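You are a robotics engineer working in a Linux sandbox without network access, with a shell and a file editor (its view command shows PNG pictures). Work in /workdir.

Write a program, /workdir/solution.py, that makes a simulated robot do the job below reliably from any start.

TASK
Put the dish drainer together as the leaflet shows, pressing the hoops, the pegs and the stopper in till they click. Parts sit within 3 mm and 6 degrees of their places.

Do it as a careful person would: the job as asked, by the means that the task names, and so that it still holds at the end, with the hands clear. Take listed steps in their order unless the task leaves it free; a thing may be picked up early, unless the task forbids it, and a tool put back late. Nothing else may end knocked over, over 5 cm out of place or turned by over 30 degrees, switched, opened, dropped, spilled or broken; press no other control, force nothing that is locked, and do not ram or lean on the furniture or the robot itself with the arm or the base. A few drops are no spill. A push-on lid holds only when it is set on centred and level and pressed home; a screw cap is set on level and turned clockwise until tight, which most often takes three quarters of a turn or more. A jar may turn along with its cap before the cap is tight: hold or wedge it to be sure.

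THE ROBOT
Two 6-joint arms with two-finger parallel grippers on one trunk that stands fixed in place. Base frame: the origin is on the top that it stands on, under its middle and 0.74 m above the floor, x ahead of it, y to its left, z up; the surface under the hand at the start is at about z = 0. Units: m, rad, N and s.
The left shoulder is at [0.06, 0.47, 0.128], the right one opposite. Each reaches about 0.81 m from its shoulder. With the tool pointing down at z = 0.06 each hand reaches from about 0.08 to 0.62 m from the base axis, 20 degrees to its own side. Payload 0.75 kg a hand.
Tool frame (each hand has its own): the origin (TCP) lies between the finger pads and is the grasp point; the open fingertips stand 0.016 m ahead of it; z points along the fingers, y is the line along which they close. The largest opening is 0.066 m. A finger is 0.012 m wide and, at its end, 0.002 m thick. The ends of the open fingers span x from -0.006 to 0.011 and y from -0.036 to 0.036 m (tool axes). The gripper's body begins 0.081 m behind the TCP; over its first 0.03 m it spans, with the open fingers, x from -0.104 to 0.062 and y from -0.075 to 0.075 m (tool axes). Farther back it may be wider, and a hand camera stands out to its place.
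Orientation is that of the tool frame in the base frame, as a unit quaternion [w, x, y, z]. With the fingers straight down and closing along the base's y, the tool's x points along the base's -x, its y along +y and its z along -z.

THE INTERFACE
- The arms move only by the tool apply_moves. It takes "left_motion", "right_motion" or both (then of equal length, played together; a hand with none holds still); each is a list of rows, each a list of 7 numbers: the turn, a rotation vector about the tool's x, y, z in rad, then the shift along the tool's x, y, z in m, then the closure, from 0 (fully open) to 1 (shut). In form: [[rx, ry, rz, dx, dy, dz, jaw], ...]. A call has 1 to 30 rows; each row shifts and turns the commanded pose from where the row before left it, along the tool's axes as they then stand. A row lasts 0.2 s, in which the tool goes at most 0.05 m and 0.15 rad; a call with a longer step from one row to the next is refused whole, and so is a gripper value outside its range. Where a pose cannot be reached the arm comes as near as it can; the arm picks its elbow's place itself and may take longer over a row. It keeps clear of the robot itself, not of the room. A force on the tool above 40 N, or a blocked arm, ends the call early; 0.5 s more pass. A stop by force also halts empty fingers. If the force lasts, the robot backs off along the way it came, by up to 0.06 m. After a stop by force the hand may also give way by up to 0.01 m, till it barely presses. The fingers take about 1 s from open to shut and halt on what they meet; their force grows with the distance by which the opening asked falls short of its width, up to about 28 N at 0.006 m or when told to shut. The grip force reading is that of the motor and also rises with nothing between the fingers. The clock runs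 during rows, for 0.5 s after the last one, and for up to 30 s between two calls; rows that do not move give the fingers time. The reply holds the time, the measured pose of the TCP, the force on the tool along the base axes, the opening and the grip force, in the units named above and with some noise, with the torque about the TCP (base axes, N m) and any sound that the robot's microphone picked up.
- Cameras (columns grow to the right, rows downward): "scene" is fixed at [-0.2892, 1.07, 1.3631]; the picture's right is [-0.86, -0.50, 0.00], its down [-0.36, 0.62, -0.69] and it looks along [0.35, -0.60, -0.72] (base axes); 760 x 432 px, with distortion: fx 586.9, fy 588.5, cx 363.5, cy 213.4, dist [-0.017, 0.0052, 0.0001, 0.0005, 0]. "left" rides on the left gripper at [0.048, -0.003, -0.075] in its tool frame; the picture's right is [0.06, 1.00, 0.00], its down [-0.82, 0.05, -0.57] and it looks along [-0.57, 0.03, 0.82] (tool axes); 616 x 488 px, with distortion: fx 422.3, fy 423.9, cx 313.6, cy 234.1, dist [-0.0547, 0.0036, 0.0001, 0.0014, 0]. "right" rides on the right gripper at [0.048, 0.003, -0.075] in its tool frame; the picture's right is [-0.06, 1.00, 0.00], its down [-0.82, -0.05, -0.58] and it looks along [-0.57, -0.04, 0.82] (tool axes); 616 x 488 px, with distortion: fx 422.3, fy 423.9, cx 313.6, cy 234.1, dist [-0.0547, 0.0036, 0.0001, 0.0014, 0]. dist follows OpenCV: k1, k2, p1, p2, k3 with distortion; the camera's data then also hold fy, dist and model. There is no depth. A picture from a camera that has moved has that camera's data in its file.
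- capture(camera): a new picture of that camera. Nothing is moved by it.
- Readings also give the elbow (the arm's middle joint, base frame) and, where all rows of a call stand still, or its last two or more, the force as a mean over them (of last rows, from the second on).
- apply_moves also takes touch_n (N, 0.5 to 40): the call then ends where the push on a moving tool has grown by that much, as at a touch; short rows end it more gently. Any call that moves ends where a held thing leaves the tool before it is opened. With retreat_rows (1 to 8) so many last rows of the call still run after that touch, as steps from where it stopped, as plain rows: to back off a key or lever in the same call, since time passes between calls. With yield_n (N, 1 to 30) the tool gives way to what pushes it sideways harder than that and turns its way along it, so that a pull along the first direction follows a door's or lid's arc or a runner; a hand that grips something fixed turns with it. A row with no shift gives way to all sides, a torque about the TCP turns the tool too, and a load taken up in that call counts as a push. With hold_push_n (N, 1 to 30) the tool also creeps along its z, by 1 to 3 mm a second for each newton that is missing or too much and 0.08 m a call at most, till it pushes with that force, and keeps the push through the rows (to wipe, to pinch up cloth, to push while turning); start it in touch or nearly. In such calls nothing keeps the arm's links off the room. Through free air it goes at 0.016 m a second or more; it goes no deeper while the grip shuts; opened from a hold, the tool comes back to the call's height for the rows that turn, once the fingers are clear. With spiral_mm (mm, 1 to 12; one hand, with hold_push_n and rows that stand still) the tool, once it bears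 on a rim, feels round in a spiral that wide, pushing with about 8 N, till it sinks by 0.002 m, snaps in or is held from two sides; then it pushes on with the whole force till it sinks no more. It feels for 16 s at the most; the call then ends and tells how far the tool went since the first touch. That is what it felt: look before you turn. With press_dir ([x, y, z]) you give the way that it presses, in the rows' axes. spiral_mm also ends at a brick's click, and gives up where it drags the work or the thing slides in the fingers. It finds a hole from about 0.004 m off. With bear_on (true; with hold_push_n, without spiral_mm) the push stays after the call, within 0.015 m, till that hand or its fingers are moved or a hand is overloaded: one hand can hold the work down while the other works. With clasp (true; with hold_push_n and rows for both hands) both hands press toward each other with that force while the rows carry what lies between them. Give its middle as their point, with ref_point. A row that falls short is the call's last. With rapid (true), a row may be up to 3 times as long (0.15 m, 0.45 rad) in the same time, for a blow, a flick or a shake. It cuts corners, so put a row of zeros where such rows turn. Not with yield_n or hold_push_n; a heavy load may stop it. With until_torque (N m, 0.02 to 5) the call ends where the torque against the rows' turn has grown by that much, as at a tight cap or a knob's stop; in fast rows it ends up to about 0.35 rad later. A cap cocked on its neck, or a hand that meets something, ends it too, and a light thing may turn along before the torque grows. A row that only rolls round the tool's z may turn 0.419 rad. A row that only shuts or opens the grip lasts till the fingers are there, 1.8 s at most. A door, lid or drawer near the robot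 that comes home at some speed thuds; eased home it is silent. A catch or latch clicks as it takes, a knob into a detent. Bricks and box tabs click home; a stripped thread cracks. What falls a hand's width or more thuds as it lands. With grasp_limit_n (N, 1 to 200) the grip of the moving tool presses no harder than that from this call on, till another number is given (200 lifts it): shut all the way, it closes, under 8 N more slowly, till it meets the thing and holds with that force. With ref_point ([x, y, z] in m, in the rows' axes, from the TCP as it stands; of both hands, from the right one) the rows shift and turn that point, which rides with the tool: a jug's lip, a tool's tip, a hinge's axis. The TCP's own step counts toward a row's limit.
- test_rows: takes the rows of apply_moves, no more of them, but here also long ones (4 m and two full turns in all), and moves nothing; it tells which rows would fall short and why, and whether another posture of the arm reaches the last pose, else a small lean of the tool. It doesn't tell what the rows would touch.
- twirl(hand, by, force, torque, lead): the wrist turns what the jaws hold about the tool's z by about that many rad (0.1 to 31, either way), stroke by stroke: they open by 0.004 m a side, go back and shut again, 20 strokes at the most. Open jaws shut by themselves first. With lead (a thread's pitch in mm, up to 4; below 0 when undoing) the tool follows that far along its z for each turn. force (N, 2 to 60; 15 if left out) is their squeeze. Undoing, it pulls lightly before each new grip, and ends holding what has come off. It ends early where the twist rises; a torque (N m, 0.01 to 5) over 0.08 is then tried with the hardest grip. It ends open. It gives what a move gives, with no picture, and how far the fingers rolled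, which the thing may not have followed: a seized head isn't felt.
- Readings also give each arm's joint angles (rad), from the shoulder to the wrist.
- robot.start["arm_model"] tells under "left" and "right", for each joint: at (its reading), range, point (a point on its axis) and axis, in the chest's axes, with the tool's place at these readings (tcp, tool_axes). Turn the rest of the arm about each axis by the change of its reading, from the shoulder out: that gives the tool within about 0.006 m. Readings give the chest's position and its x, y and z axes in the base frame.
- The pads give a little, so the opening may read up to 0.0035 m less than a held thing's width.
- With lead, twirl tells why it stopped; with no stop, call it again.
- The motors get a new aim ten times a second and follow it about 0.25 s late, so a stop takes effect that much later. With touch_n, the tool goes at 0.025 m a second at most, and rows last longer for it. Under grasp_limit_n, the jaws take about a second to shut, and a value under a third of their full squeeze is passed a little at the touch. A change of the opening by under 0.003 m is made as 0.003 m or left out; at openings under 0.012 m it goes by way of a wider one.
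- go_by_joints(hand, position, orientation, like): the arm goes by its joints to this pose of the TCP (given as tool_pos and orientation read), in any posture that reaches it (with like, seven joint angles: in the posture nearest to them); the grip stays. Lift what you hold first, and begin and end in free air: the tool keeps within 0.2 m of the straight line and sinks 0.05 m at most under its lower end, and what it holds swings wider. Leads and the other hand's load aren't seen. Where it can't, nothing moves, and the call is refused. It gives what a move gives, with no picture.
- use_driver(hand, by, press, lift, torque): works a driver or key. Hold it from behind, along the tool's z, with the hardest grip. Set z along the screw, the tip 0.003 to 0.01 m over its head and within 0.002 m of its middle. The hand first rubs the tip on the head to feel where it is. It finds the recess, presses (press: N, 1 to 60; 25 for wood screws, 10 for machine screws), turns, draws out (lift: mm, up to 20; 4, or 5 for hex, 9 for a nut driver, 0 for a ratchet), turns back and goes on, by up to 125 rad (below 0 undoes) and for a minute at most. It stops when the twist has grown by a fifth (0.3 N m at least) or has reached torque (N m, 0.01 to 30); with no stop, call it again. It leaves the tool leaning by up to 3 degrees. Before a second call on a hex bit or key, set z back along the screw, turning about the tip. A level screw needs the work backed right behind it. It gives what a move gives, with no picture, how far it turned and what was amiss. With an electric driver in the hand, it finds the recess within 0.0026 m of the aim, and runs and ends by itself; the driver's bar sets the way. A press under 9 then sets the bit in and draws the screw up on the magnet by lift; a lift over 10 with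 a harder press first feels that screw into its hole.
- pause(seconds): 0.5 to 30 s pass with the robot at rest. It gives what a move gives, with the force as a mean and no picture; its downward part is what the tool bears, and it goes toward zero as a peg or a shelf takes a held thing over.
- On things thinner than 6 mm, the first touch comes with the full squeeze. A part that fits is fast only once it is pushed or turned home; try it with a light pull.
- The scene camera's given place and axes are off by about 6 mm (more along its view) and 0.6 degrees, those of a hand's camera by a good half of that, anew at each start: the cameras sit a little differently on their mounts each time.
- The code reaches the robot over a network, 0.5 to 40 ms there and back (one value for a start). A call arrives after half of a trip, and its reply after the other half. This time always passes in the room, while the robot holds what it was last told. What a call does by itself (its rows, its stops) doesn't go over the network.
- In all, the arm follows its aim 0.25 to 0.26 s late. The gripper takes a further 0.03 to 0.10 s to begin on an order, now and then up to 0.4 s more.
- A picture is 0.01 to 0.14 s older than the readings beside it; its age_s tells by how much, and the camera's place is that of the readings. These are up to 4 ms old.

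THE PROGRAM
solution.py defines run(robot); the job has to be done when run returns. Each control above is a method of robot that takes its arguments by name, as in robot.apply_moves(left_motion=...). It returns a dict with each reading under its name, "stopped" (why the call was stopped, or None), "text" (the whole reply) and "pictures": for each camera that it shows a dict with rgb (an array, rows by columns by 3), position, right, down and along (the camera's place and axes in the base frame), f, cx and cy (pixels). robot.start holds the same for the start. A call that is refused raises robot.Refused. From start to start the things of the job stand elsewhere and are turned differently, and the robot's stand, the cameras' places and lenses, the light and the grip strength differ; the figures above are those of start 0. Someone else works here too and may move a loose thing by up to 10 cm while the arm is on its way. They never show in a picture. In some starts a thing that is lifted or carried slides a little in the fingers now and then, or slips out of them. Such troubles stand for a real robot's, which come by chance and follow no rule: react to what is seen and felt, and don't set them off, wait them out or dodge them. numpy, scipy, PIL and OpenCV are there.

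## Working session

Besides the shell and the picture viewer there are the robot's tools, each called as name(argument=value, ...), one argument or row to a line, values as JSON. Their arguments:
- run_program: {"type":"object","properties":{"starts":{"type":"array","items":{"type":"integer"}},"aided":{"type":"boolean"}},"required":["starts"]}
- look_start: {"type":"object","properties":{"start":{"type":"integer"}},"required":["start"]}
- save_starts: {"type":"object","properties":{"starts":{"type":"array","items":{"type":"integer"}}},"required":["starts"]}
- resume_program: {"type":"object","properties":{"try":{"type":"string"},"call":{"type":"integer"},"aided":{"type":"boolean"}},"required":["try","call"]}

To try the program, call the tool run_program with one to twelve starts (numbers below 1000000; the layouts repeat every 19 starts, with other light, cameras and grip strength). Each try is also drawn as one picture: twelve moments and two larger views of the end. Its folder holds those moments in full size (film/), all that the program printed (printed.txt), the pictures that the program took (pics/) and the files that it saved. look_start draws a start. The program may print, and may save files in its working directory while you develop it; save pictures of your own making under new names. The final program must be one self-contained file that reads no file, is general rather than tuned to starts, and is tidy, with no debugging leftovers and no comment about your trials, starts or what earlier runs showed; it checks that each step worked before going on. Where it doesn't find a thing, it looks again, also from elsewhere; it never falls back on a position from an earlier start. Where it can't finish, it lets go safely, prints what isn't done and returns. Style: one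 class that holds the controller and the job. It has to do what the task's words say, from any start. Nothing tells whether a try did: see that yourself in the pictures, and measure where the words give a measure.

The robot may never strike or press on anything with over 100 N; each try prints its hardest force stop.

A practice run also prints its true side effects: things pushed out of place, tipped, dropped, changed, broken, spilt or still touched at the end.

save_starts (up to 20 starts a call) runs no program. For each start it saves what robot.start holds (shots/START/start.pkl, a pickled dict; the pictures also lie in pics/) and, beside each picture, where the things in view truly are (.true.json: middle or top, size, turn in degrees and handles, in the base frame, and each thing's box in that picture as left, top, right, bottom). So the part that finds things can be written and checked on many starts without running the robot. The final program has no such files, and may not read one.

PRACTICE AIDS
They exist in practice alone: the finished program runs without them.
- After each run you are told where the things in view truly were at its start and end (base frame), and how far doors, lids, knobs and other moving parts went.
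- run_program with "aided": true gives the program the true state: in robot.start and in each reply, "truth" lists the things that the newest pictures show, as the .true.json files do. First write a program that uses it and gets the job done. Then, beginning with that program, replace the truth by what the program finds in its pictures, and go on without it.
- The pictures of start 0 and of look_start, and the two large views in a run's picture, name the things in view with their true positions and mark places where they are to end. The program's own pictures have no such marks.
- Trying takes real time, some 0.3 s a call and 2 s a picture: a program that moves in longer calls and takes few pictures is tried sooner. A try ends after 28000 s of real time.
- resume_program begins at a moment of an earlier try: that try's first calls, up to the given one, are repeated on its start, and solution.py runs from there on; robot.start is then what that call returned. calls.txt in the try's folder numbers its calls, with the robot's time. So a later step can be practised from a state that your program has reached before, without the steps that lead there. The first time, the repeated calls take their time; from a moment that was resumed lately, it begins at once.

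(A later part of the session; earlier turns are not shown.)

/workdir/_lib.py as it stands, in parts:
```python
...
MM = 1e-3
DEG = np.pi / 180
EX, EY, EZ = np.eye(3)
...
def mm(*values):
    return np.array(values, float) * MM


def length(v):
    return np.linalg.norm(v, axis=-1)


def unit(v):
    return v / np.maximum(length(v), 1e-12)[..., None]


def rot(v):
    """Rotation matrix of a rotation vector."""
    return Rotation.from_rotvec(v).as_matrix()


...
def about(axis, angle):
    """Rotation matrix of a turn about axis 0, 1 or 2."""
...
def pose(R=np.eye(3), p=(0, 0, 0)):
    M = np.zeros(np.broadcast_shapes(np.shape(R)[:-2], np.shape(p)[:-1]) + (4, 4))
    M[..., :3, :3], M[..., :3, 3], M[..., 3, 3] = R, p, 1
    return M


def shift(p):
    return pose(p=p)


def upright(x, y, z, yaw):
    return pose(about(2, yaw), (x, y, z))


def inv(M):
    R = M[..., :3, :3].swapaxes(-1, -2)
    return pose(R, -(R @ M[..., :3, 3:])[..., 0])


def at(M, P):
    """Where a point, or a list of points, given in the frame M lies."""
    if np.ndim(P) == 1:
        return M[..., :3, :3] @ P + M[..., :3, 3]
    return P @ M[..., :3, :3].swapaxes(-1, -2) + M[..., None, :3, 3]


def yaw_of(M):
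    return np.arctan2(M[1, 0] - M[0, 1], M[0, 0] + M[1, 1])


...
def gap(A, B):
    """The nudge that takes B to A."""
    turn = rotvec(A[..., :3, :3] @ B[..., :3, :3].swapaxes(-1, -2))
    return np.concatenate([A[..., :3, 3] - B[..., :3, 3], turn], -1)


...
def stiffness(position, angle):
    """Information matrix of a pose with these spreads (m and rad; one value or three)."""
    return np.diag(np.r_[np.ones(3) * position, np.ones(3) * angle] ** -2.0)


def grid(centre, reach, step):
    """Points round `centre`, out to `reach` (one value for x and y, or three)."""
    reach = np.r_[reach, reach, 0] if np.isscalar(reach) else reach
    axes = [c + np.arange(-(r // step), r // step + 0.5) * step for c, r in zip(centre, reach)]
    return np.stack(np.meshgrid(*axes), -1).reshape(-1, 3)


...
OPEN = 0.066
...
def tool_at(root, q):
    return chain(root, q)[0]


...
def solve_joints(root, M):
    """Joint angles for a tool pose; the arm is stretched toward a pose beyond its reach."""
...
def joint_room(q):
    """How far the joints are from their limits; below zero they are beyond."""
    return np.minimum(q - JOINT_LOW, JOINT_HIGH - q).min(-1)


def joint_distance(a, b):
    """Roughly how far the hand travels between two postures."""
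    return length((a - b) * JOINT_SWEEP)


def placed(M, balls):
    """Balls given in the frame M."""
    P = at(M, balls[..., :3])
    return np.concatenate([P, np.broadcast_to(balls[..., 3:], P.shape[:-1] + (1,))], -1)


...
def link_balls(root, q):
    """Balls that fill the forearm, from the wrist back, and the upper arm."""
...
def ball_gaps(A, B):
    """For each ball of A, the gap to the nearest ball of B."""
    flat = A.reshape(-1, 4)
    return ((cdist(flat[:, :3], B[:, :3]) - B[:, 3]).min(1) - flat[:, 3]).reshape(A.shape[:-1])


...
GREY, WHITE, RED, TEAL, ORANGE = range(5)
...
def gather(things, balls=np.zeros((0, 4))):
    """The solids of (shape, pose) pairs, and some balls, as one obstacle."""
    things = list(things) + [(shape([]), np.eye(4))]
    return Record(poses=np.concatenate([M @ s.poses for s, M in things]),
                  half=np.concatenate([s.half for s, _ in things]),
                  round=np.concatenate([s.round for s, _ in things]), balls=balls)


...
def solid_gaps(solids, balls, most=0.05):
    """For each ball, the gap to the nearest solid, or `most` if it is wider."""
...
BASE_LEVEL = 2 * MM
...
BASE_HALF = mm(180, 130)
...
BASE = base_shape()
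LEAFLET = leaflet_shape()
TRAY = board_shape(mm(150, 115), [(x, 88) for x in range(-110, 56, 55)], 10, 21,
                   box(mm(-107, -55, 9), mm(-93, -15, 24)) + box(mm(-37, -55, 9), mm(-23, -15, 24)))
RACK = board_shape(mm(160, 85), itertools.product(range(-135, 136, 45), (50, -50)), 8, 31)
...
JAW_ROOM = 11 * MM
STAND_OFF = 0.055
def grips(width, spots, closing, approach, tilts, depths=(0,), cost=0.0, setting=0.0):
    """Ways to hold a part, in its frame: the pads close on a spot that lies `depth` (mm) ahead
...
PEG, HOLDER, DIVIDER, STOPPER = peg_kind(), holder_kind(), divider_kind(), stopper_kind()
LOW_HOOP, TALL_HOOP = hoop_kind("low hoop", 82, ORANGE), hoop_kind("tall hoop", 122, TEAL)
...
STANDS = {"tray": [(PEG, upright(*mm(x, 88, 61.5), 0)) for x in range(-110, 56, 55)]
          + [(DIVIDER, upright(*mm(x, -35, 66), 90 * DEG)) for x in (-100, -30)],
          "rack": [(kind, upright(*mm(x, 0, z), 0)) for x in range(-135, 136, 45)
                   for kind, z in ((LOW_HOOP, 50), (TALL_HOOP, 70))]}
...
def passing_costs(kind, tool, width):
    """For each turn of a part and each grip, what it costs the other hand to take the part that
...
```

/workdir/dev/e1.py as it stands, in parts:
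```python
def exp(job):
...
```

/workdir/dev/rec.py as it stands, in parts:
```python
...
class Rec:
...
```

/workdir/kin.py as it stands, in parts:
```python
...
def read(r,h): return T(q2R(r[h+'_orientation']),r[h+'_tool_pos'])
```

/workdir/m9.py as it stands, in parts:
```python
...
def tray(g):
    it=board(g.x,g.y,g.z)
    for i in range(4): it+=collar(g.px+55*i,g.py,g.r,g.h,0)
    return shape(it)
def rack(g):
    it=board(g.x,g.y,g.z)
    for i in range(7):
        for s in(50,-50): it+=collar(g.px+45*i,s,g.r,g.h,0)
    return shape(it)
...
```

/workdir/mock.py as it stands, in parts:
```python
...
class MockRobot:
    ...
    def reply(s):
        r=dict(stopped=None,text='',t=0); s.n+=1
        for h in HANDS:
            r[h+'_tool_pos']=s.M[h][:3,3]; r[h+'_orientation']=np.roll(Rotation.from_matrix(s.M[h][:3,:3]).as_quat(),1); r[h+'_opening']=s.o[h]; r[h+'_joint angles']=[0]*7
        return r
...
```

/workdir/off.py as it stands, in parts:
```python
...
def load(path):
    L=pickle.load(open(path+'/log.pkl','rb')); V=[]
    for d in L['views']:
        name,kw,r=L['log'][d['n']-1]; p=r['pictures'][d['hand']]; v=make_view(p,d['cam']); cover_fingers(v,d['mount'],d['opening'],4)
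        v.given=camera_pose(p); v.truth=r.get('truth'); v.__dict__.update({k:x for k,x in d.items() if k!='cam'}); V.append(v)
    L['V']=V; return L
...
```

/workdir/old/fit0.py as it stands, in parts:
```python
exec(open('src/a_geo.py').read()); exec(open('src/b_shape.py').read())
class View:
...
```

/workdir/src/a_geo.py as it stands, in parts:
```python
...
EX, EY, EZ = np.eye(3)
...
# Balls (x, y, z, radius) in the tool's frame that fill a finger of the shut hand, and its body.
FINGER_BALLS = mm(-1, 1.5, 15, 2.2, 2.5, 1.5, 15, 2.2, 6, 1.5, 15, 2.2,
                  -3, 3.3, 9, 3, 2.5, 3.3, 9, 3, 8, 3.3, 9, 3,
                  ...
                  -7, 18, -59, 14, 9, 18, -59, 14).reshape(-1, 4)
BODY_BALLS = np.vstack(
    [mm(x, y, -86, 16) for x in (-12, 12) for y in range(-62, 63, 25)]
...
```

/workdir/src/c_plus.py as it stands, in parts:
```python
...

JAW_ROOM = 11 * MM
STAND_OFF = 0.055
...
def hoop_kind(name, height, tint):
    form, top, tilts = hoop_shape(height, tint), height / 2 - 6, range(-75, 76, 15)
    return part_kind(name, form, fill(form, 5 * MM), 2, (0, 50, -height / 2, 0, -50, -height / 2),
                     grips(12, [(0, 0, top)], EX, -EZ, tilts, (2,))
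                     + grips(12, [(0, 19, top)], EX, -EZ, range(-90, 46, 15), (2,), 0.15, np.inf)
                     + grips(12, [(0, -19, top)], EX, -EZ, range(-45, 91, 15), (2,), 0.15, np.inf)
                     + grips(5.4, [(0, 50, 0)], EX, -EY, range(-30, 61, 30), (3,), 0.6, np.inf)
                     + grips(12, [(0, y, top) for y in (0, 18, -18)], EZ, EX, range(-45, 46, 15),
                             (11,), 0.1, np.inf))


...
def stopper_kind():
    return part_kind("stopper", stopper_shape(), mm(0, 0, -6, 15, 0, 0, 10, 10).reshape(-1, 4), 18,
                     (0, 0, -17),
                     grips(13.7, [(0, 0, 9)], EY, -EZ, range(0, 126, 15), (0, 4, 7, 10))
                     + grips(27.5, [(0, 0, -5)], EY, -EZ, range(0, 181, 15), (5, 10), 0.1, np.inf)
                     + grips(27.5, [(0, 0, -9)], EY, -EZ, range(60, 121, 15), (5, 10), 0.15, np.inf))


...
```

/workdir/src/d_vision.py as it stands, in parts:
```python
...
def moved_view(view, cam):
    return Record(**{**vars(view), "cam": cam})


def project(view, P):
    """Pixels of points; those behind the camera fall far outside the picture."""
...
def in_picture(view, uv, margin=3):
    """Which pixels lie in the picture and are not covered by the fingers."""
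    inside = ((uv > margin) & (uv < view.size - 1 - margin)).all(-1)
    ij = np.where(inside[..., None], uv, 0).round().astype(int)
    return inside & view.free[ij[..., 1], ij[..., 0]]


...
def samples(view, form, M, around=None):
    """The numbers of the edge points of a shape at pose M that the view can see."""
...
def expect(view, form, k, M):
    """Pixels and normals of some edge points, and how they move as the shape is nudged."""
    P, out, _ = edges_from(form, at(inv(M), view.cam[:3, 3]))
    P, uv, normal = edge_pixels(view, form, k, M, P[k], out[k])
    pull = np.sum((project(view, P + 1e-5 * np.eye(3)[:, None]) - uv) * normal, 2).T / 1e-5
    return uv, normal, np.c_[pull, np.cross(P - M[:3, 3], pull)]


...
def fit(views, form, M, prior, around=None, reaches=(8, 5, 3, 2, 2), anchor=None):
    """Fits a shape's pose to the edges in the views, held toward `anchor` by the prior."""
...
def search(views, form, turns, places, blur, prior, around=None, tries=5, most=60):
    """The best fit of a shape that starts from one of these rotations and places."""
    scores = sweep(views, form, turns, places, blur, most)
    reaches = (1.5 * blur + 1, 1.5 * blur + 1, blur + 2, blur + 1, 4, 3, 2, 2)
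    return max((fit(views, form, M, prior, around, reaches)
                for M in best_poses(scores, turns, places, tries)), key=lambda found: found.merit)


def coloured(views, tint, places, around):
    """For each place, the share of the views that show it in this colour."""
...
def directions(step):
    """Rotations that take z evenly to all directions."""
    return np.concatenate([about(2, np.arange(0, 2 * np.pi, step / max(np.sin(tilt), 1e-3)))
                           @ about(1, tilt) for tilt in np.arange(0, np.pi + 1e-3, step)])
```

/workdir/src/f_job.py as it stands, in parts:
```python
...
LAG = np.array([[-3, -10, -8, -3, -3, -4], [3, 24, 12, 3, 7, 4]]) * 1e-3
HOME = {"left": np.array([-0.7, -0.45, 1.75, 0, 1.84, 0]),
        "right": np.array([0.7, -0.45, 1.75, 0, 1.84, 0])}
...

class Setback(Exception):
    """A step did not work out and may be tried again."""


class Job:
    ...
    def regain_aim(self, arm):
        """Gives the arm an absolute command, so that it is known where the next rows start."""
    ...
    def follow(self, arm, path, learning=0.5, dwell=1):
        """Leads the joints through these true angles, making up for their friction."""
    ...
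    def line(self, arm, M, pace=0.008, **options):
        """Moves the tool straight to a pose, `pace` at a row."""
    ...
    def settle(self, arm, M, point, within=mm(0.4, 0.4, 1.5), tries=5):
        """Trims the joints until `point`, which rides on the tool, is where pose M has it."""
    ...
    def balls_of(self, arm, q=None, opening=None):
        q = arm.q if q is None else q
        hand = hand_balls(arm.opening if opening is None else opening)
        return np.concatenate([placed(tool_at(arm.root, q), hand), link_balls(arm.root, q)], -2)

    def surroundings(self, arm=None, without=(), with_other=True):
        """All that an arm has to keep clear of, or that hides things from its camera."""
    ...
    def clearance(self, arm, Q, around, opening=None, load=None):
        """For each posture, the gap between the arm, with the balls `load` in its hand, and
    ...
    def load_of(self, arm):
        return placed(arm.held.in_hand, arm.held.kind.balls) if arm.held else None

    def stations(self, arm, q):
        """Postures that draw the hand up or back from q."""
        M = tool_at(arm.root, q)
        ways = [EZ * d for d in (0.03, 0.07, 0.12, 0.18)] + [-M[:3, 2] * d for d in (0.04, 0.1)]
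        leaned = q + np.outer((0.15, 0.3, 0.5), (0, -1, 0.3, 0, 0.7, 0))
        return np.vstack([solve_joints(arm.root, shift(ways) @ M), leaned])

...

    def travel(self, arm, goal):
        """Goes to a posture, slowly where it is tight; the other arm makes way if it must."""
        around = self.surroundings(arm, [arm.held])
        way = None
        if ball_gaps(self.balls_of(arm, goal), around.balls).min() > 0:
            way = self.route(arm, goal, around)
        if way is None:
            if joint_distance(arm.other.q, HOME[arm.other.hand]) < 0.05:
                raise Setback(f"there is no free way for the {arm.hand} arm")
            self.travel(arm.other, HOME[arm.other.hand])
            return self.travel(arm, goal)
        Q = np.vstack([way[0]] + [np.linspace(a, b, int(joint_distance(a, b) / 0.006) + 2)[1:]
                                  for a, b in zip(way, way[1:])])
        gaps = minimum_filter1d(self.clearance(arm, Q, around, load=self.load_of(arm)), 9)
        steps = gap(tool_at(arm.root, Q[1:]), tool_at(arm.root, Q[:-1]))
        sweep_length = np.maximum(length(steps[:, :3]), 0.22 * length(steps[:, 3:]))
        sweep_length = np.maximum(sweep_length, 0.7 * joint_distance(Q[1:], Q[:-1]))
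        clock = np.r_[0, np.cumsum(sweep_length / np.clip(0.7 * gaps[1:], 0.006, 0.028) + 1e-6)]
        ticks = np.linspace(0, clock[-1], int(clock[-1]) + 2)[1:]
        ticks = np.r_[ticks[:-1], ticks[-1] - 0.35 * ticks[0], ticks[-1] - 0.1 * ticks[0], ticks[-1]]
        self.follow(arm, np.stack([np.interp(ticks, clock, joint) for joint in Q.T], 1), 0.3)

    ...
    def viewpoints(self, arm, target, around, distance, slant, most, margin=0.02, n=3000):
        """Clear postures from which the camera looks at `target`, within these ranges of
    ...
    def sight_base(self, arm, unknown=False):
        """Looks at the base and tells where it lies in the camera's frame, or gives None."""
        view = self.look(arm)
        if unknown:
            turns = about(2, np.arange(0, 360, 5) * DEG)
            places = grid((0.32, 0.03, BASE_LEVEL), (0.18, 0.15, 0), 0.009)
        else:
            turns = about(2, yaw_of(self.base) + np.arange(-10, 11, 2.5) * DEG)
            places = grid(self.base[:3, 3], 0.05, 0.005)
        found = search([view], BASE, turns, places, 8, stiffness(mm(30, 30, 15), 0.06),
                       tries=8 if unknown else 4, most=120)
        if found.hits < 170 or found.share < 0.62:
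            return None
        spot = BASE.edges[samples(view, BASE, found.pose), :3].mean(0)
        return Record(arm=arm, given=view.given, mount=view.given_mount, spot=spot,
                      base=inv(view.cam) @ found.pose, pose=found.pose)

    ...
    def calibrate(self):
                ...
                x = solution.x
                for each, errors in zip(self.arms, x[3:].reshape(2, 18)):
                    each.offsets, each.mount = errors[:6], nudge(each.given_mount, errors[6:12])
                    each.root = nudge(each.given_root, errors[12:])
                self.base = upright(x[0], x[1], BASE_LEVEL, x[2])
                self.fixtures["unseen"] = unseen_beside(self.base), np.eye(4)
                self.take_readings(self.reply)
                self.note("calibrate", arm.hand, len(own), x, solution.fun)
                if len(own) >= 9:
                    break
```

View /workdir/v/a.png

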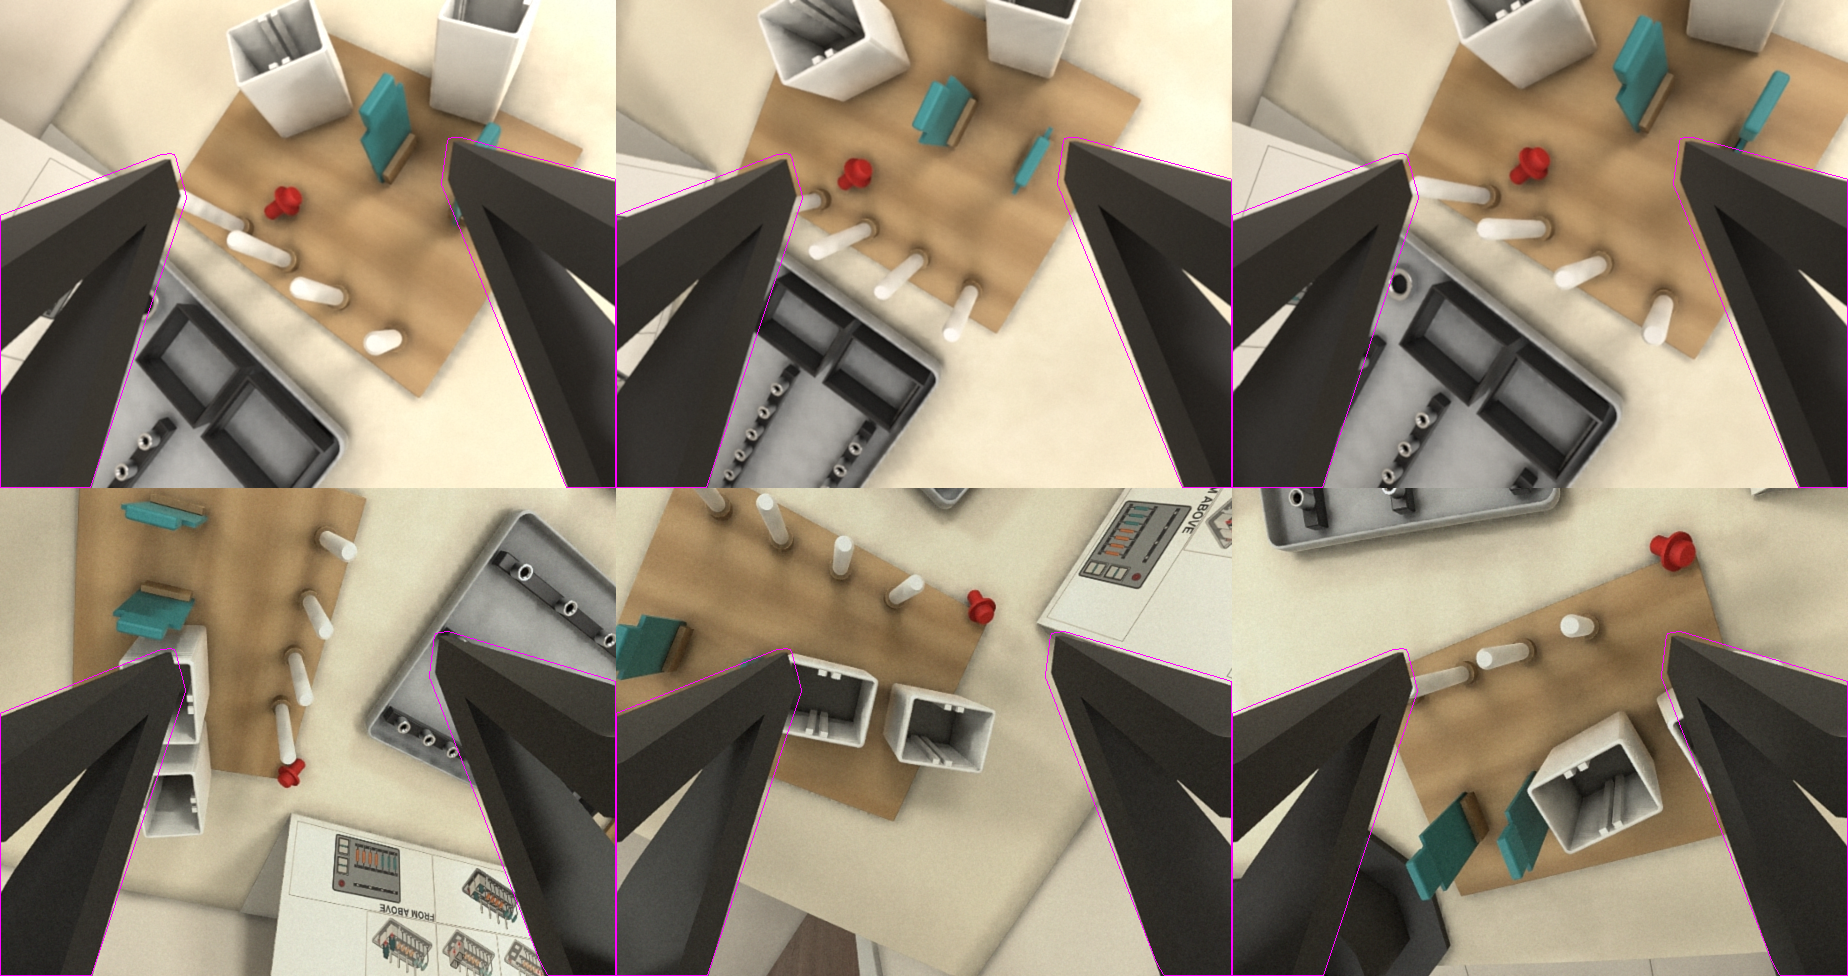

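```bash
cd /workdir && python3 - <<'E'
s=open('src/f_job.py').read()
s=s.replace('''    def travel(self, arm, goal):
        """Goes to a posture, slowly where it is tight; the other arm makes way if it must."""''','''    def park(self, arm):
        if joint_distance(arm.q, HOME[arm.hand]) > 0.05:
            self.travel(arm, HOME[arm.hand], insist=False)

    def travel(self, arm, goal, insist=True):
        """Goes to a posture, slowly where it is tight; the other arm makes way if it must."""''')
s=s.replace('''            if joint_distance(arm.other.q, HOME[arm.other.hand]) < 0.05:
                raise Setback(f"there is no free way for the {arm.hand} arm")
            self.travel(arm.other, HOME[arm.other.hand])
            return self.travel(arm, goal)''','''            if not insist:
                raise Setback(f"there is no free way for the {arm.hand} arm")
            self.park(arm.other)
            return self.travel(arm, goal, insist=False)''')
s=s.replace('''            self.travel(arm.other, HOME[arm.other.hand])
            lost = True''','''            self.park(arm.other)
            lost = True''')
s=s.replace('''        return Record(arm=arm, given=view.given, mount=view.given_mount, spot=spot,''','''        return Record(arm=arm, view=view, given=view.given, mount=view.given_mount, spot=spot,''')
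s=s.replace('''                if len(own) >= 9:
                    break
''','''                if len(own) >= 9:
                    break
        return [moved_view(sight.view, self.base @ inv(sight.base)) for sight in sights]
''')
open('src/f_job.py','w').write(s)
E
cat > src/g_find.py <<'E'

    # -------------------------------------------------------------- finding things

    def scan(self, arm, spots, times=3):
        """Pictures from above, till most of the spots have shown in a few of them."""
        views, shown = [], np.zeros(len(spots))
        while len(views) < 3 * times and np.mean(shown >= times) < 0.88:
            need = 0.4 ** shown
            targets = spots[self.random.choice(len(spots), 3000, p=need / need.sum())]
            Q = self.viewpoints(arm, targets, self.surroundings(arm), (0.26, 0.38), (0, 35 * DEG),
                                100, 0.03)
            if not len(Q):
                break
            sees = np.array([in_picture(arm.view, project(moved_view(arm.view, cam), spots), 15)
                             & (length(spots - cam[:3, 3]) < 0.48)
                             for cam in tool_at(arm.root, Q) @ arm.mount])
            best = np.argmax(sees @ need / need.sum() - 0.15 * joint_distance(Q, arm.q))
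            self.travel(arm, Q[best])
            views.append(self.look(arm))
            shown += sees[best]
        return views

    def add_part(self, kind, M):
        self.parts.append(Record(kind=kind, pose=M, in_hand=None, setting=0.0, seat=None))
        self.note("found", kind.name, M[:3, 3], M[:3, 2])

    def find_board(self, name, form, views, middle):
        """Finds the tray or the rack, and the parts that stand on it."""
        found = search(views, form, about(2, np.arange(0, 180, 5) * DEG), grid(middle, 0.13, 0.008),
                       8, FLAT, most=70)
        self.note("board", name, found.hits, found.share)
        if found.hits < 80 or found.share < 0.5:
            return False
        ways = []
        for M in found.pose @ pose(about(2, np.array([0, np.pi]))):
            fits = [(kind, fit(views, kind.form, M @ stand, stiffness(2 * MM, 2 * DEG),
                               gather([(form, M)]), (4, 3, 2, 2))) for kind, stand in STANDS[name]]
            ways.append((M, [(kind, f.pose) for kind, f in fits if f.share > 0.66 and f.hits > 25]))
        M, standing = max(ways, key=lambda way: len(way[1]))
        self.fixtures[name] = form, M
        for kind, M in standing:
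            self.add_part(kind, M)
        return True

    def find_loose(self, kind, views, middle, reach):
        """Looks for a part that lies or stands by itself."""
        around = self.surroundings()
        if kind is HOLDER:
            places = grid(middle + mm(0, 0, 53), np.r_[reach, 0], 0.007)
            places = places[solid_gaps(around, np.c_[places, np.full(len(places), 0.022)]) > 0]
            found = search(views, kind.form, about(2, np.arange(0, 180, 15) * DEG), places, 8,
                           stiffness(10 * MM, 12 * DEG), around, tries=8)
        else:
            places = grid(middle + mm(0, 0, 22), np.r_[reach, 0.013], 0.004)
            votes = coloured(views, RED, places, around)
            found = search(views, kind.form, directions(20 * DEG), places[votes >= 0.8 * votes.max()],
                           3, stiffness(5 * MM, 15 * DEG), around, tries=8, most=30)
        self.note("loose", kind.name, found.hits, found.share)
        if found.share > 0.66 and found.hits > 45:
            self.add_part(kind, found.pose)

    def survey(self, views):
        """Finds the leaflet, the tray, the rack and the parts."""
        found = search(views[::2], LEAFLET, about(2, np.arange(-12, 13, 2) * DEG),
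                       grid((0.53, 0.04, 0), (0.1, 0.12, 0), 0.006), 6, FLAT, most=120)
        self.note("leaflet", found.hits, found.share, found.pose[:3, 3])
        self.fixtures["leaflet"] = LEAFLET, found.pose
        for arm, name, form, y in ((self.left, "rack", RACK, 0.36), (self.right, "tray", TRAY, -0.32)):
            middle = np.array([0.37, y, 0])
            views = self.scan(arm, grid(middle + mm(0, 0, 60), (0.2, 0.16, 0), 0.02))
            self.find_board(name, form, views, middle - mm(20, 0, 0))
            self.park(arm)
        del self.fixtures["unseen"]
        for kind in (HOLDER, HOLDER, STOPPER):
            self.find_loose(kind, views, middle, (0.24, 0.22))

    def anchored_look(self, arm):
        """A view whose camera is placed by what it shows of the base."""
        view = self.look(arm)
        found = fit([view], BASE, self.base, stiffness(1.5 * MM, 0.4 * DEG),
                    self.surroundings(arm, ["base"]), (5, 3, 2, 2))
        self.note("anchor", found.hits, round(found.share, 2), gap(found.pose, self.base) * UNITS)
        if found.hits > 60 and found.share > 0.55:
            view.cam = self.base @ inv(found.pose) @ view.cam
        return view

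    def observe(self, arm, part, count, keep_off=None):
        """Anchored views from the places that tell most about where a part's feet are."""
        around, views = self.surroundings(arm, [part]), []
        feet = at(part.pose, part.kind.feet)
        levers = np.array([np.c_[np.eye(3), np.cross(foot - part.pose[:3, 3], np.eye(3))]
                           for foot in feet]) * np.array([1, 1, 0.5])[:, None]
        known, floor = stiffness(3 * MM, 3 * DEG), np.linalg.inv(stiffness(0.2 * MM, 0.1 * DEG))
        obstacles = self.surroundings(arm)
        if keep_off is not None:
            obstacles.balls = np.vstack([obstacles.balls, keep_off])
        target = (feet.mean(0) + part.pose[:3, 3]) / 2
        Q = self.viewpoints(arm, target, obstacles, (0.15, 0.3), (25 * DEG, 78 * DEG), 70, 0.018)
        tells = []
        for cam in tool_at(arm.root, Q) @ arm.mount:
            view = moved_view(arm.view, cam)
            J = expect(view, part.kind.form, samples(view, part.kind.form, part.pose, around),
                       part.pose)[2]
            tells.append(np.linalg.inv(np.linalg.inv(J.T @ J + 1e-3 * known) + floor))
        tried = np.zeros(len(Q))
        for _ in range(min(count + 3, len(Q))):
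            spread = np.einsum("fij,njk,fik->n", levers, np.linalg.inv(known + tells), levers)
            best = np.argmin(np.log(spread) + 0.8 * joint_distance(Q, arm.q) + tried)
            tried[best] = np.inf
            try:
                self.travel(arm, Q[best], insist=False)
            except Setback:
                continue
            views.append(self.anchored_look(arm))
            known = known + tells[best]
            if len(views) == count:
                break
        return views

    def refit(self, part, views, arm, prior, reaches=(10, 7, 5, 3, 2, 2)):
        """Fits a part's pose to the views of an arm; tells whether the part was made out."""
        found = fit(views, part.kind.form, part.pose, prior, self.surroundings(arm, [part]), reaches)
        self.note("refit", part.kind.name, found.hits, round(found.share, 2),
                  gap(found.pose, part.pose) * UNITS)
        if found.hits < 15 or found.share < 0.55:
            return False
        part.pose = found.pose
        for holder in self.arms:
            if holder.held is part:
                part.in_hand = inv(holder.tool) @ part.pose
        return True
E
cat > src/h_hands.py <<'E'

    # -------------------------------------------------------------- choosing grips

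    def holding_costs(self, arm, part, M, tools, openings, rise):
        """For each turn of a part at pose M and each grip, what it costs the arm to come to it,
        to hold it so and to have it `rise` higher."""
        around = self.surroundings(without=[part])
        held = (M @ part.kind.turns)[:, None] @ tools
        Q = solve_joints(arm.root, np.array([held, held @ shift(-0.02 * EZ), shift(rise * EZ) @ held,
                                             held @ shift(-STAND_OFF * EZ)]))
        room = np.where(np.abs(Q - Q[0]).max((0, 3)) < 0.9, joint_room(Q).min(0), -1)
        costs = np.where(room > 0.02, 0.6 * np.exp(-np.abs(room) / 0.12), np.inf)
        costs += 0.05 * np.abs(Q[0, ..., 3])
        gaps = np.full(costs.shape, 1.0)
        for postures in Q:
            t, g = np.nonzero(np.isfinite(costs) & (gaps > 0.5 * MM))
            if len(t):
                gaps[t, g] = np.minimum(gaps[t, g], self.clearance(arm, postures[t, g], around,
                                                                   openings[g]))
        return np.where(gaps > 0.5 * MM, costs + 0.6 * np.exp(-np.abs(gaps) / 0.005), np.inf)

    def seat_pose(self, seat):
        return (seat.host.part.pose if seat.host else self.base) @ seat.place

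    def setting_costs(self, arm, part, seat, tools, openings):
        costs = self.holding_costs(arm, part, self.seat_pose(seat), tools, openings,
                                   seat.depth + HOVER)
        return costs + 0.5 * (np.arccos(-tools[:, 2, 2].clip(-1, 1)) / (45 * DEG)) ** 2

    def prospects(self, part, seat):
        """For each hand and grip, what it costs to get the part seated from there."""
        kind = part.kind
        costs = direct = {arm.hand: kind.setting + self.setting_costs(
            arm, part, seat, kind.tools, kind.openings).min(0) for arm in self.arms}
        passing = np.array([passing_costs(kind, *grip).min(0) for grip in zip(kind.tools, kind.widths)])
        for _ in range(2):
            costs = {arm.hand: np.minimum(direct[arm.hand], (passing + costs[arm.other.hand]).min(1))
                     for arm in self.arms}
        return costs

    def best_pick(self, parts, prospects):
        """The cheapest way to take up one of these parts: the part, an arm, a turn and a grip."""
        options = []
        for part, arm in itertools.product(parts, self.arms):
            kind = part.kind
            costs = (self.holding_costs(arm, part, part.pose, kind.tools, kind.openings, LIFT)
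                     + kind.costs + prospects[arm.hand])
            options.append((costs.min(), part, arm, *np.unravel_index(costs.argmin(), costs.shape)))
        cost, *choice = min(options, key=lambda option: option[0])
        if np.isinf(cost):
            raise Setback(f"no hand can take the {parts[0].kind.name} and seat it")
        self.note("pick", choice[0].kind.name, choice[1].hand, round(cost, 2), self.tell(choice[0].kind, choice[3]))
        return choice

    def meeting(self, giver, tool, opening, n=800):
        """A posture in which the giver offers its part to the other hand's grip `tool`."""
        part, taker = giver.held, giver.other
        own = inv(part.in_hand)
        across = unit(own[:3, 2] - tool[:3, 2]) * np.sign(-giver.root[1, 3])
        up = -unit(own[:3, 2] + tool[:3, 2] + 1e-3 * np.cross(across, (0.6, 0.64, 0.48)))
        R = (rot(self.random.normal(0, 0.3, (n, 3))) @ about(1, self.random.normal(-0.3, 0.8, n))
             @ np.array([np.cross(across, up), across, up]))
        M = pose(R, self.random.uniform((0.2, -0.1, 0.18), (0.4, 0.1, 0.32), (n, 3)))
        back = shift(np.outer((0, -STAND_OFF), EZ))[:, None]
        give, take = solve_joints(giver.root, M @ own @ back), solve_joints(taker.root, M @ tool @ back)
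        room = np.minimum(joint_room(give), joint_room(take)).min(0)
        costs = np.exp(-room / 0.2) + joint_distance(give[0], giver.q) + 2 * M[:, 2, 3]
        costs += 0.1 * (np.abs(give[0, :, 3]) + np.abs(take[0, :, 3]))
        around = self.surroundings(without=[part])
        for i in np.argsort(np.where(room > 0.05, costs, np.inf))[:min(40, np.sum(room > 0.05))]:
            links = [ball_gaps(link_balls(a.root, A[0, i]), self.balls_of(b, B[0, i], opening)).min()
                     for a, A, b, B in ((giver, give, taker, take), (taker, take, giver, give))]
            if min(*links, *self.clearance(giver, give[:, i], around, load=self.load_of(giver)),
                   *self.clearance(taker, take[:, i], around, OPEN)) > 0.018:
                return give[0, i]
        return None

    # -------------------------------------------------------------- taking and passing parts

    def take(self, arm, part, grip):
        """Comes to a part, looks at it once more and closes the fingers on it."""
        kind, giver = part.kind, arm.other if arm.other.held is part else None
        tool, width, opening = kind.tools[grip], kind.widths[grip], kind.openings[grip]
        before = solve_joints(arm.root, part.pose @ tool @ shift(-STAND_OFF * EZ))
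        wide = np.linspace(OPEN, opening, 4)
        gaps = self.clearance(arm, np.tile(before, (4, 1)), self.surroundings(arm), wide)
        self.set_jaws(arm, wide[np.argmax(gaps >= min(0.008, gaps.max()))])
        self.travel(arm, before, insist=giver is None)
        expected = part.pose
        if not self.refit(part, [self.look(arm)], arm, stiffness(2 * MM, 2 * DEG)):
            raise Setback(f"the {kind.name} is not where it was")
        self.set_jaws(arm, opening)
        self.line(arm, part.pose @ tool @ shift(-0.03 * EZ), 0.01)
        self.line(arm, part.pose @ tool @ shift(-0.012 * EZ), 0.006)
        self.line(arm, part.pose @ tool, 0.004)
        self.settle(arm, part.pose @ tool, mm(0, 0, 8), mm(0.8, 0.8, 0.8), 2)
        self.note("at grip", gap(arm.tool, part.pose @ tool) * UNITS)
        self.set_jaws(arm, 0)
        self.note("shut", arm.opening, width, self.reply[arm.hand + "_finger_force"], gap(arm.tool, part.pose @ tool) * UNITS)
        if not max(width - 6 * MM, 0.3 * MM) < arm.opening < width + 3 * MM:
            raise Setback(f"the {kind.name} is not in the fingers")
        if giver:
            giver.held = None
        arm.held, part.in_hand, part.setting = part, inv(arm.tool) @ part.pose, kind.setting[grip]
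        part.width = width
        if giver:
            self.draw_back(giver)

    def draw_back(self, arm):
        """Opens the fingers a little and draws them back along their own line."""
        arm.held = None
        self.set_jaws(arm, arm.opening + JAW_ROOM + 2 * MM)
        self.line(arm, arm.tool @ shift(-STAND_OFF * EZ), 0.008)

    def pick(self, part, arm, turn, grip):
        self.park(arm.other)
        part.pose = part.pose @ part.kind.turns[turn]
        self.take(arm, part, grip)
        self.line(arm, shift(LIFT * EZ) @ arm.tool, 0.006)

    def hand_over(self, giver, costs):
        """Passes the held part to the other hand, by the cheapest of these turns and grips."""
        part, kind = giver.held, giver.held.kind
        for index in np.argsort(costs, axis=None)[:30]:
            turn, grip = np.unravel_index(index, costs.shape)
            if np.isinf(costs[turn, grip]):
                break
            posture = self.meeting(giver, kind.turns[turn] @ kind.tools[grip], kind.openings[grip])
            if posture is not None:
                self.note("pass", giver.other.hand, round(costs[turn, grip], 2), self.tell(kind, grip))
                part.in_hand = part.in_hand @ kind.turns[turn]
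                self.travel(giver, posture)
                return self.take(giver.other, part, grip)
        raise Setback(f"the {kind.name} cannot be passed on")

    def bring(self, arm, seat, prospects):
        """Brings the held part over its seat, by way of the other hand if that is better."""
        part, kind = arm.held, arm.held.kind
        for _ in range(4):
            tool = inv(part.in_hand)
            setting = part.setting + self.setting_costs(
                arm, part, seat, tool[None], np.array([min(part.width + JAW_ROOM, OPEN)]))[:, 0]
            passing = passing_costs(kind, tool, part.width) + prospects[arm.other.hand]
            if np.isfinite(setting.min()) and setting.min() <= passing.min():
                part.in_hand = part.in_hand @ inv(kind.turns[setting.argmin()])
                self.travel(arm, solve_joints(arm.root, self.tool_over(arm, seat, seat.depth + HOVER)))
                return arm
            self.hand_over(arm, passing)
            arm = arm.other
        raise Setback(f"no grip on the {kind.name} reaches its seat")

    def tool_over(self, arm, seat, height):
        """The tool's pose that has the held part `height` over its seat."""
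        return self.seat_pose(seat) @ shift(height * EZ) @ inv(arm.held.in_hand)

    def tell(self, kind, grip):
        T = kind.tools[grip]
        return "w%.0f at %s tilt %.0f" % (kind.widths[grip] / MM, T[:3, 3] / MM, np.arccos(-T[2, 2]) / DEG)

    def note(self, *what):
        pass
E
python3 - <<'E'
s=open('/workdir/src/f_job.py').read()
s=s.replace('''

class Setback''','''FLAT = stiffness(mm(20, 20, 1.5), np.array([0.3, 0.3, 6]) * DEG)
HOVER, LIFT = 0.012, 0.04
UNITS = np.repeat((1 / MM, 1 / DEG), 3)


class Setback''')
open('/workdir/src/f_job.py','w').write(s)
E
cat > t7.py <<'E'
from mock import *
exec(open('dev/rec.py').read())
LAG*=0
TR=pickle.load(open('truth19.pkl','rb'))
NAMES={'glass peg':PEG,'low plate hoop':LOW_HOOP,'tall plate hoop':TALL_HOOP,'cutlery holder':HOLDER,'cutlery divider':DIVIDER}
def setup(k,cls):
    job=cls(Rec(MockRobot(k))); T=TR[k]; rng=np.random.default_rng(k)
    for arm in job.arms: job.regain_aim(arm)
    b=[t for t in T if 'base' in t['name']][0]; job.base=upright(*b['centre'][:2],BASE_LEVEL,b['yaw']*DEG); del job.fixtures['unseen']
    far=at(job.base,np.array([(x,y,0) for x in(-1,1) for y in(-1,1)])*np.r_[BASE_HALF,0])[:,0].max()
    job.fixtures['leaflet']=LEAFLET,upright(max(far+.022,.48),b['centre'][1],0,0)
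    def row(n): 
        C=np.array(sorted([t['centre'] for t in T if n in t['name']])); return C,np.arctan2(*(C[-1]-C[0])[1::-1])
    C,a=row('peg'); tray=upright(*C[0,:2],0,a)@shift(mm(110,-88,0)); job.fixtures['tray']=TRAY,tray
    C,a=row('hoop'); rack=upright(*C[0,:2],0,a)@shift(mm(135,0,0)); job.fixtures['rack']=RACK,rack
    add=lambda kind,M: job.parts.append(Record(kind=kind,pose=M,in_hand=None,setting=0.,seat=None))
    for kind,M in STANDS['tray']: add(kind,tray@M)
    for i in range(7): kind,M=STANDS['rack'][2*i+(i>3)]; add(kind,rack@M)
    H=[t for t in T if 'holder' in t['name']]
    for t in H: add(HOLDER,upright(*t['centre'],t['yaw']*DEG)@pose(about(0,t['tilt']*DEG)))
    for kind,n,z,R in((HOLDER,2-len(H),.057,np.eye(3)),(STOPPER,1,.0215,about(1,110*DEG))):
        while n:
            M=tray@shift((rng.uniform(-.13,.16),rng.uniform(-.1,.1),z))@pose(about(2,rng.uniform(0,7))@R)
            if solid_gaps(gather([(p.kind.form,p.pose) for p in job.parts]),placed(M,kind.balls)).min()>.008: add(kind,M); n-=1
    return job
class M(Dev):
    def refit(s,*a,**k): return True
    def look(s,arm): return arm.view
    def set_jaws(s,arm,w,**o): super().set_jaws(arm,w or s.w,**o)
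    def take(s,arm,part,grip): s.w=part.kind.widths[grip]; super().take(arm,part,grip)
    def note(s,*w):
        if w[0]=='pick': s.line_.append('%s %s %.1f t%s'%(w[1][:4],w[2][0],w[3],w[4].split()[-1]))
        if w[0]=='pass': s.line_[-1]+=' >%s t%s'%(w[1][0],w[3].split()[-1])
if __name__=='__main__':
  for k in map(int,sys.argv[1:]):
    job=setup(k,M); job.line_=[]; t=time.time()
    for step in job.steps:
        for seat in step:
            free=[p for p in job.parts if p.kind is seat.kind and p.seat is None]; part=free[0]
            try:
                pr=job.prospects(free[0],seat); part,arm,turn,grip=job.best_pick(free,pr); job.pick(part,arm,turn,grip); arm=job.bring(arm,seat,pr)
                job.line(arm,job.tool_over(arm,seat,0)); job.draw_back(arm)
            except Setback as e:
                job.line_.append('!!'+str(e))
                for a in job.arms: a.held=None; job.follow(a,[HOME[a.hand]])
            part.seat=seat; seat.part=part; part.pose=job.seat_pose(seat)
    print(k,'yaw %.0f'%(yaw_of(job.base)/DEG),'%.0fs'%(time.time()-t),job.robot.n,' | '.join(job.line_),flush=True)
E
export OMP_NUM_THREADS=1; (timeout 550 python3 t7.py 0 1 2 > o1.txt 2>&1 &  timeout 550 python3 t7.py 6 7 3 > o2.txt 2>&1; wait); cat o1.txt o2.txt
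```

```text
Traceback (most recent call last):
  File "/workdir/t7.py", line 41, in <module>
    pr=job.prospects(free[0],seat); part,arm,turn,grip=job.best_pick(free,pr); job.pick(part,arm,turn,grip); arm=job.bring(arm,seat,pr)
                                                                               ~~~~~~~~^^^^^^^^^^^^^^^^^^^^
  File "/workdir/_lib.py", line 1467, in pick
    self.take(arm, part, grip)
    ~~~~~~~~~^^^^^^^^^^^^^^^^^
  File "/workdir/t7.py", line 30, in take
    def take(s,arm,part,grip): s.w=part.kind.widths[grip]; super().take(arm,part,grip)
                                                           ~~~~~~~~~~~~^^^^^^^^^^^^^^^
  File "/workdir/_lib.py", line 1448, in take
    self.note("shut", arm.opening, width, self.reply[arm.hand + "_finger_force"], gap(arm.tool, part.pose @ tool) * UNITS)
                                          ~~~~~~~~~~^^^^^^^^^^^^^^^^^^^^^^^^^^^^
KeyError: 'right_finger_force'
Traceback (most recent call last):
  File "/workdir/t7.py", line 41, in <module>
    pr=job.prospects(free[0],seat); part,arm,turn,grip=job.best_pick(free,pr); job.pick(part,arm,turn,grip); arm=job.bring(arm,seat,pr)
                                                                               ~~~~~~~~^^^^^^^^^^^^^^^^^^^^
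  File "/workdir/_lib.py", line 1467, in pick
    self.take(arm, part, grip)
    ~~~~~~~~~^^^^^^^^^^^^^^^^^
  File "/workdir/t7.py", line 30, in take
    def take(s,arm,part,grip): s.w=part.kind.widths[grip]; super().take(arm,part,grip)
                                                           ~~~~~~~~~~~~^^^^^^^^^^^^^^^
  File "/workdir/_lib.py", line 1448, in take
    self.note("shut", arm.opening, width, self.reply[arm.hand + "_finger_force"], gap(arm.tool, part.pose @ tool) * UNITS)
                                          ~~~~~~~~~~^^^^^^^^^^^^^^^^^^^^^^^^^^^^
KeyError: 'right_finger_force'
```

```bash
cd /workdir && sed -i "s/r\[h+'_joint angles'\]=\[0\]\*7/r[h+'_joint angles']=[0]*7; r[h+'_finger_force']=0; r[h+'_wrist_force']=[0,0,0]/" mock.py && export OMP_NUM_THREADS=1; (timeout 570 python3 t7.py 0 1 2 > o1.txt 2>&1 &  timeout 570 python3 t7.py 6 7 3 > o2.txt 2>&1; wait); cat o1.txt o2.txt
```

```text
Traceback (most recent call last):
  File "/workdir/t7.py", line 41, in <module>
    pr=job.prospects(free[0],seat); part,arm,turn,grip=job.best_pick(free,pr); job.pick(part,arm,turn,grip); arm=job.bring(arm,seat,pr)
                                                                                                                 ~~~~~~~~~^^^^^^^^^^^^^
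  File "/workdir/_lib.py", line 1495, in bring
    self.travel(arm, solve_joints(arm.root, self.tool_over(arm, seat, seat.depth + HOVER)))
    ~~~~~~~~~~~^^^^^^^^^^^^^^^^^^^^^^^^^^^^^^^^^^^^^^^^^^^^^^^^^^^^^^^^^^^^^^^^^^^^^^^^^^^^
  File "/workdir/_lib.py", line 1093, in travel
    return self.travel(arm, goal, insist=False)
           ~~~~~~~~~~~^^^^^^^^^^^^^^^^^^^^^^^^^
  File "/workdir/_lib.py", line 1091, in travel
    raise Setback(f"there is no free way for the {arm.hand} arm")
off.Setback: there is no free way for the left arm

During handling of the above exception, another exception occurred:

Traceback (most recent call last):
  File "/workdir/t7.py", line 45, in <module>
    for a in job.arms: a.held=None; job.follow(a,[HOME[a.hand]])
                                    ~~~~~~~~~~^^^^^^^^^^^^^^^^^^
  File "/workdir/_lib.py", line 975, in follow
    self.send(arm, aims + aims[-1:] * dwell)
    ~~~~~~~~~^^^^^^^^^^^^^^^^^^^^^^^^^^^^^^^
  File "<string>", line 20, in send
  File "/workdir/_lib.py", line 960, in send
    self.take_readings(self.robot.apply_moves(
                       ~~~~~~~~~~~~~~~~~~~~~~^
  File "<string>", line 9, in call
  File "/workdir/mock.py", line 16, in apply_moves
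    assert length(np.array(r[:3]))<=.15 and length(np.array(r[3:6]))<=.05
           ^^^^^^^^^^^^^^^^^^^^^^^^^^^^^^^^^^^^^^^^^^^^^^^^^^^^^^^^^^^^^^
AssertionError
6 yaw 83 27s 281 stop r 2.5 t75 >l t0 | peg r 0.0 t0 | peg r 0.0 t0 | peg r 0.1 t15 | peg r 0.3 t30 | low  l 0.1 t0 | low  l 0.5 t0 | low  l 0.6 t0 | low  l 3.9 t75 >r t90 >l t0 | tall l 0.7 t30 | !!there is no free way for the left arm | tall l 0.7 t15 | !!there is no free way for the left arm | tall l 0.5 t15 | hold r 2.4 t30 >l t45 | hold r 2.5 t30 >l t45 | divi r 1.7 t60 >l t15 | divi r 1.8 t60 >l t15
7 yaw -25 17s 218 !!no hand can take the stopper and seat it | peg r 0.6 t45 | peg r 0.6 t30 | peg r 0.5 t30 | peg r 0.5 t30 | low  l 0.1 t0 | low  l 0.5 t0 | low  l 0.5 t0 | low  l 2.3 t60 >r t15 | tall l 0.1 t0 | tall l 0.4 t0 | !!there is no free way for the left arm | tall l 0.4 t0 | hold r 0.2 t15 | hold r 0.1 t0 | divi r 1.9 t45 >l t30 | divi r 0.3 t15
3 yaw -86 16s 200 !!no hand can take the stopper and seat it | peg l 1.0 t45 | peg r 0.6 t45 | peg r 0.3 t30 | peg r 0.1 t15 | low  l 0.1 t0 | low  l 0.5 t0 | low  l 0.5 t0 | low  l 2.4 t60 >r t15 | tall l 0.1 t0 | tall l 0.4 t0 | !!there is no free way for the left arm | tall l 0.4 t0 | !!there is no free way for the left arm | hold r 0.1 t0 | hold r 0.1 t0 | !!there is no free way for the right arm | divi r 0.2 t0 | divi r 0.2 t0
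```

```bash
cd /workdir && python3 - <<'E'
s=open('src/a_geo.py').read()
a=s.index('FINGER_BALLS = mm('); b=s.index('BODY_BALLS')
s=s[:a]+'''FINGER_BALLS = np.array([mm(x, y, z, r) for xs, y, z, r in (
    ((-2, 2.5, 7), 1.5, 14.8, 1.8), ((-3.5, 2.5, 8), 3.4, 9, 2.7), ((-5, 2.3, 9), 5.2, 2, 3.7),
    ((-7, 1.5, 10), 7.4, -6, 5), ((-9, 1, 11), 10, -16, 6.6), ((-11, 0, 12), 13.2, -28, 8.6),
    ((-14, 0, 15), 17, -42, 11.2), ((-9, 11), 18, -59, 13)) for x in xs])
'''+s[b:]
open('src/a_geo.py','w').write(s)
s=open('src/c_plus.py').read()
s=s.replace("grips(12, [(0, 0, top)], EX, -EZ, tilts, (2,))","grips(12, [(0, 0, top)], EX, -EZ, tilts, (2, 9))")
s=s.replace("range(60, 121, 15), (5, 10), 0.15, np.inf))","range(60, 121, 15), (5, 10), 0.15, np.inf)\n                     + grips(34, [(0, 0, 0)], EZ, EX, (0,), (9, 12), 0.3, np.inf))")
s=s.replace("JAW_ROOM = 11 * MM","JAW_ROOM = 10 * MM")
open('src/c_plus.py','w').write(s)
s=open('t7.py').read()
s=s.replace("job.follow(a,[HOME[a.hand]])","job.follow(a,np.linspace(a.q,HOME[a.hand],40))")
s=s.replace("class M(Dev):","""class M(Dev):
    def route(s,arm,goal,around):
        w=super().route(arm,goal,around)
        if w is None and 0:
            ld=s.load_of(arm)
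            for q in(arm.q,goal):
                S=np.vstack([q,s.stations(arm,q)]); print(tool_at(arm.root,q)[:3,2:].T.ravel(),q,'\\n room',joint_room(S),'\\n gap',s.clearance(arm,S,around,load=ld)*1e3)
        return w""")
open('t7.py','w').write(s)
E
sed 's/None and 0/None/' t7.py > t7d.py; OMP_NUM_THREADS=1 python3 t7d.py 3
```

```text
[ 0.   -0.   -1.    0.46  0.35  0.17] [-0.28  0.22  1.49  0.    1.43 -1.96] 
 room [ 0.65  0.55  0.41  0.23 -0.07  0.52  0.31  0.54  0.44  0.3 ] 
 gap [18.   46.36 46.16 44.11 35.01 46.41 45.24 50.   50.   50.  ]
[-0.   -0.   -1.    0.28  0.1   0.16] [-1.03  0.27  1.43 -0.    1.44  2.04] 
 room [ 0.64  0.54  0.4   0.21 -0.13  0.51  0.29  0.53  0.43  0.29] 
 gap [14.   27.32 27.32 40.49 28.26 27.32 31.79 -6.61 -4.33 50.  ]
[ 0.   -0.   -1.    0.46  0.35  0.17] [-0.28  0.22  1.49  0.    1.43 -1.96] 
 room [ 0.65  0.55  0.41  0.23 -0.07  0.52  0.31  0.54  0.44  0.3 ] 
 gap [18.   46.36 46.16 44.11 35.01 46.41 45.24 50.   50.   50.  ]
[-0.   -0.   -1.    0.28  0.1   0.16] [-1.03  0.27  1.43 -0.    1.44  2.04] 
 room [ 0.64  0.54  0.4   0.21 -0.13  0.51  0.29  0.53  0.43  0.29] 
 gap [14.   27.32 27.32 40.49 28.26 27.32 31.79 -6.61 -4.33 50.  ]
[ 0.02 -0.17 -0.98  0.27 -0.46  0.12] [ 0.23 -0.41  2.36 -0.18  1.22 -1.38] 
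 room [0.34 0.42 0.53 0.44 0.25 0.45 0.5  0.3  0.25 0.19] 
 gap [33.07 45.01 50.   50.   50.   39.4  46.93 48.39 27.66 -5.78]
[-0.    0.   -1.    0.27 -0.12  0.13] [1.02 0.21 1.64 0.   1.29 0.95] 
 room [0.79 0.7  0.57 0.4  0.17 0.66 0.47 0.69 0.58 0.44] 
 gap [15.18 18.2  30.15 47.92 45.17 18.2  48.18 39.35 50.   50.  ]
[ 0.02 -0.17 -0.98  0.27 -0.46  0.12] [ 0.23 -0.41  2.36 -0.18  1.22 -1.38] 
 room [0.34 0.42 0.53 0.44 0.25 0.45 0.5  0.3  0.25 0.19] 
 gap [33.07 45.01 50.   50.   50.   39.4  46.93 48.39 27.66 -5.78]
[-0.    0.   -1.    0.27 -0.12  0.13] [1.02 0.21 1.64 0.   1.29 0.95] 
 room [0.79 0.7  0.57 0.4  0.17 0.66 0.47 0.69 0.58 0.44] 
 gap [15.18 18.2  30.15 47.92 45.17 18.2  48.18 39.35 50.   50.  ]
3 yaw -86 28s 211 !!no hand can take the stopper and seat it | peg l 1.0 t45 | peg r 0.6 t45 | peg r 0.3 t30 | peg r 0.1 t15 | low  l 0.1 t0 | low  l 0.3 t0 | low  l 0.4 t0 | low  l 2.2 t60 >r t15 | tall l 0.1 t0 | tall l 0.3 t0 | tall l 0.3 t0 | !!there is no free way for the left arm | hold r 0.0 t0 | hold r 0.1 t0 | !!there is no free way for the right arm | divi r 0.2 t0 | divi r 0.2 t0
```

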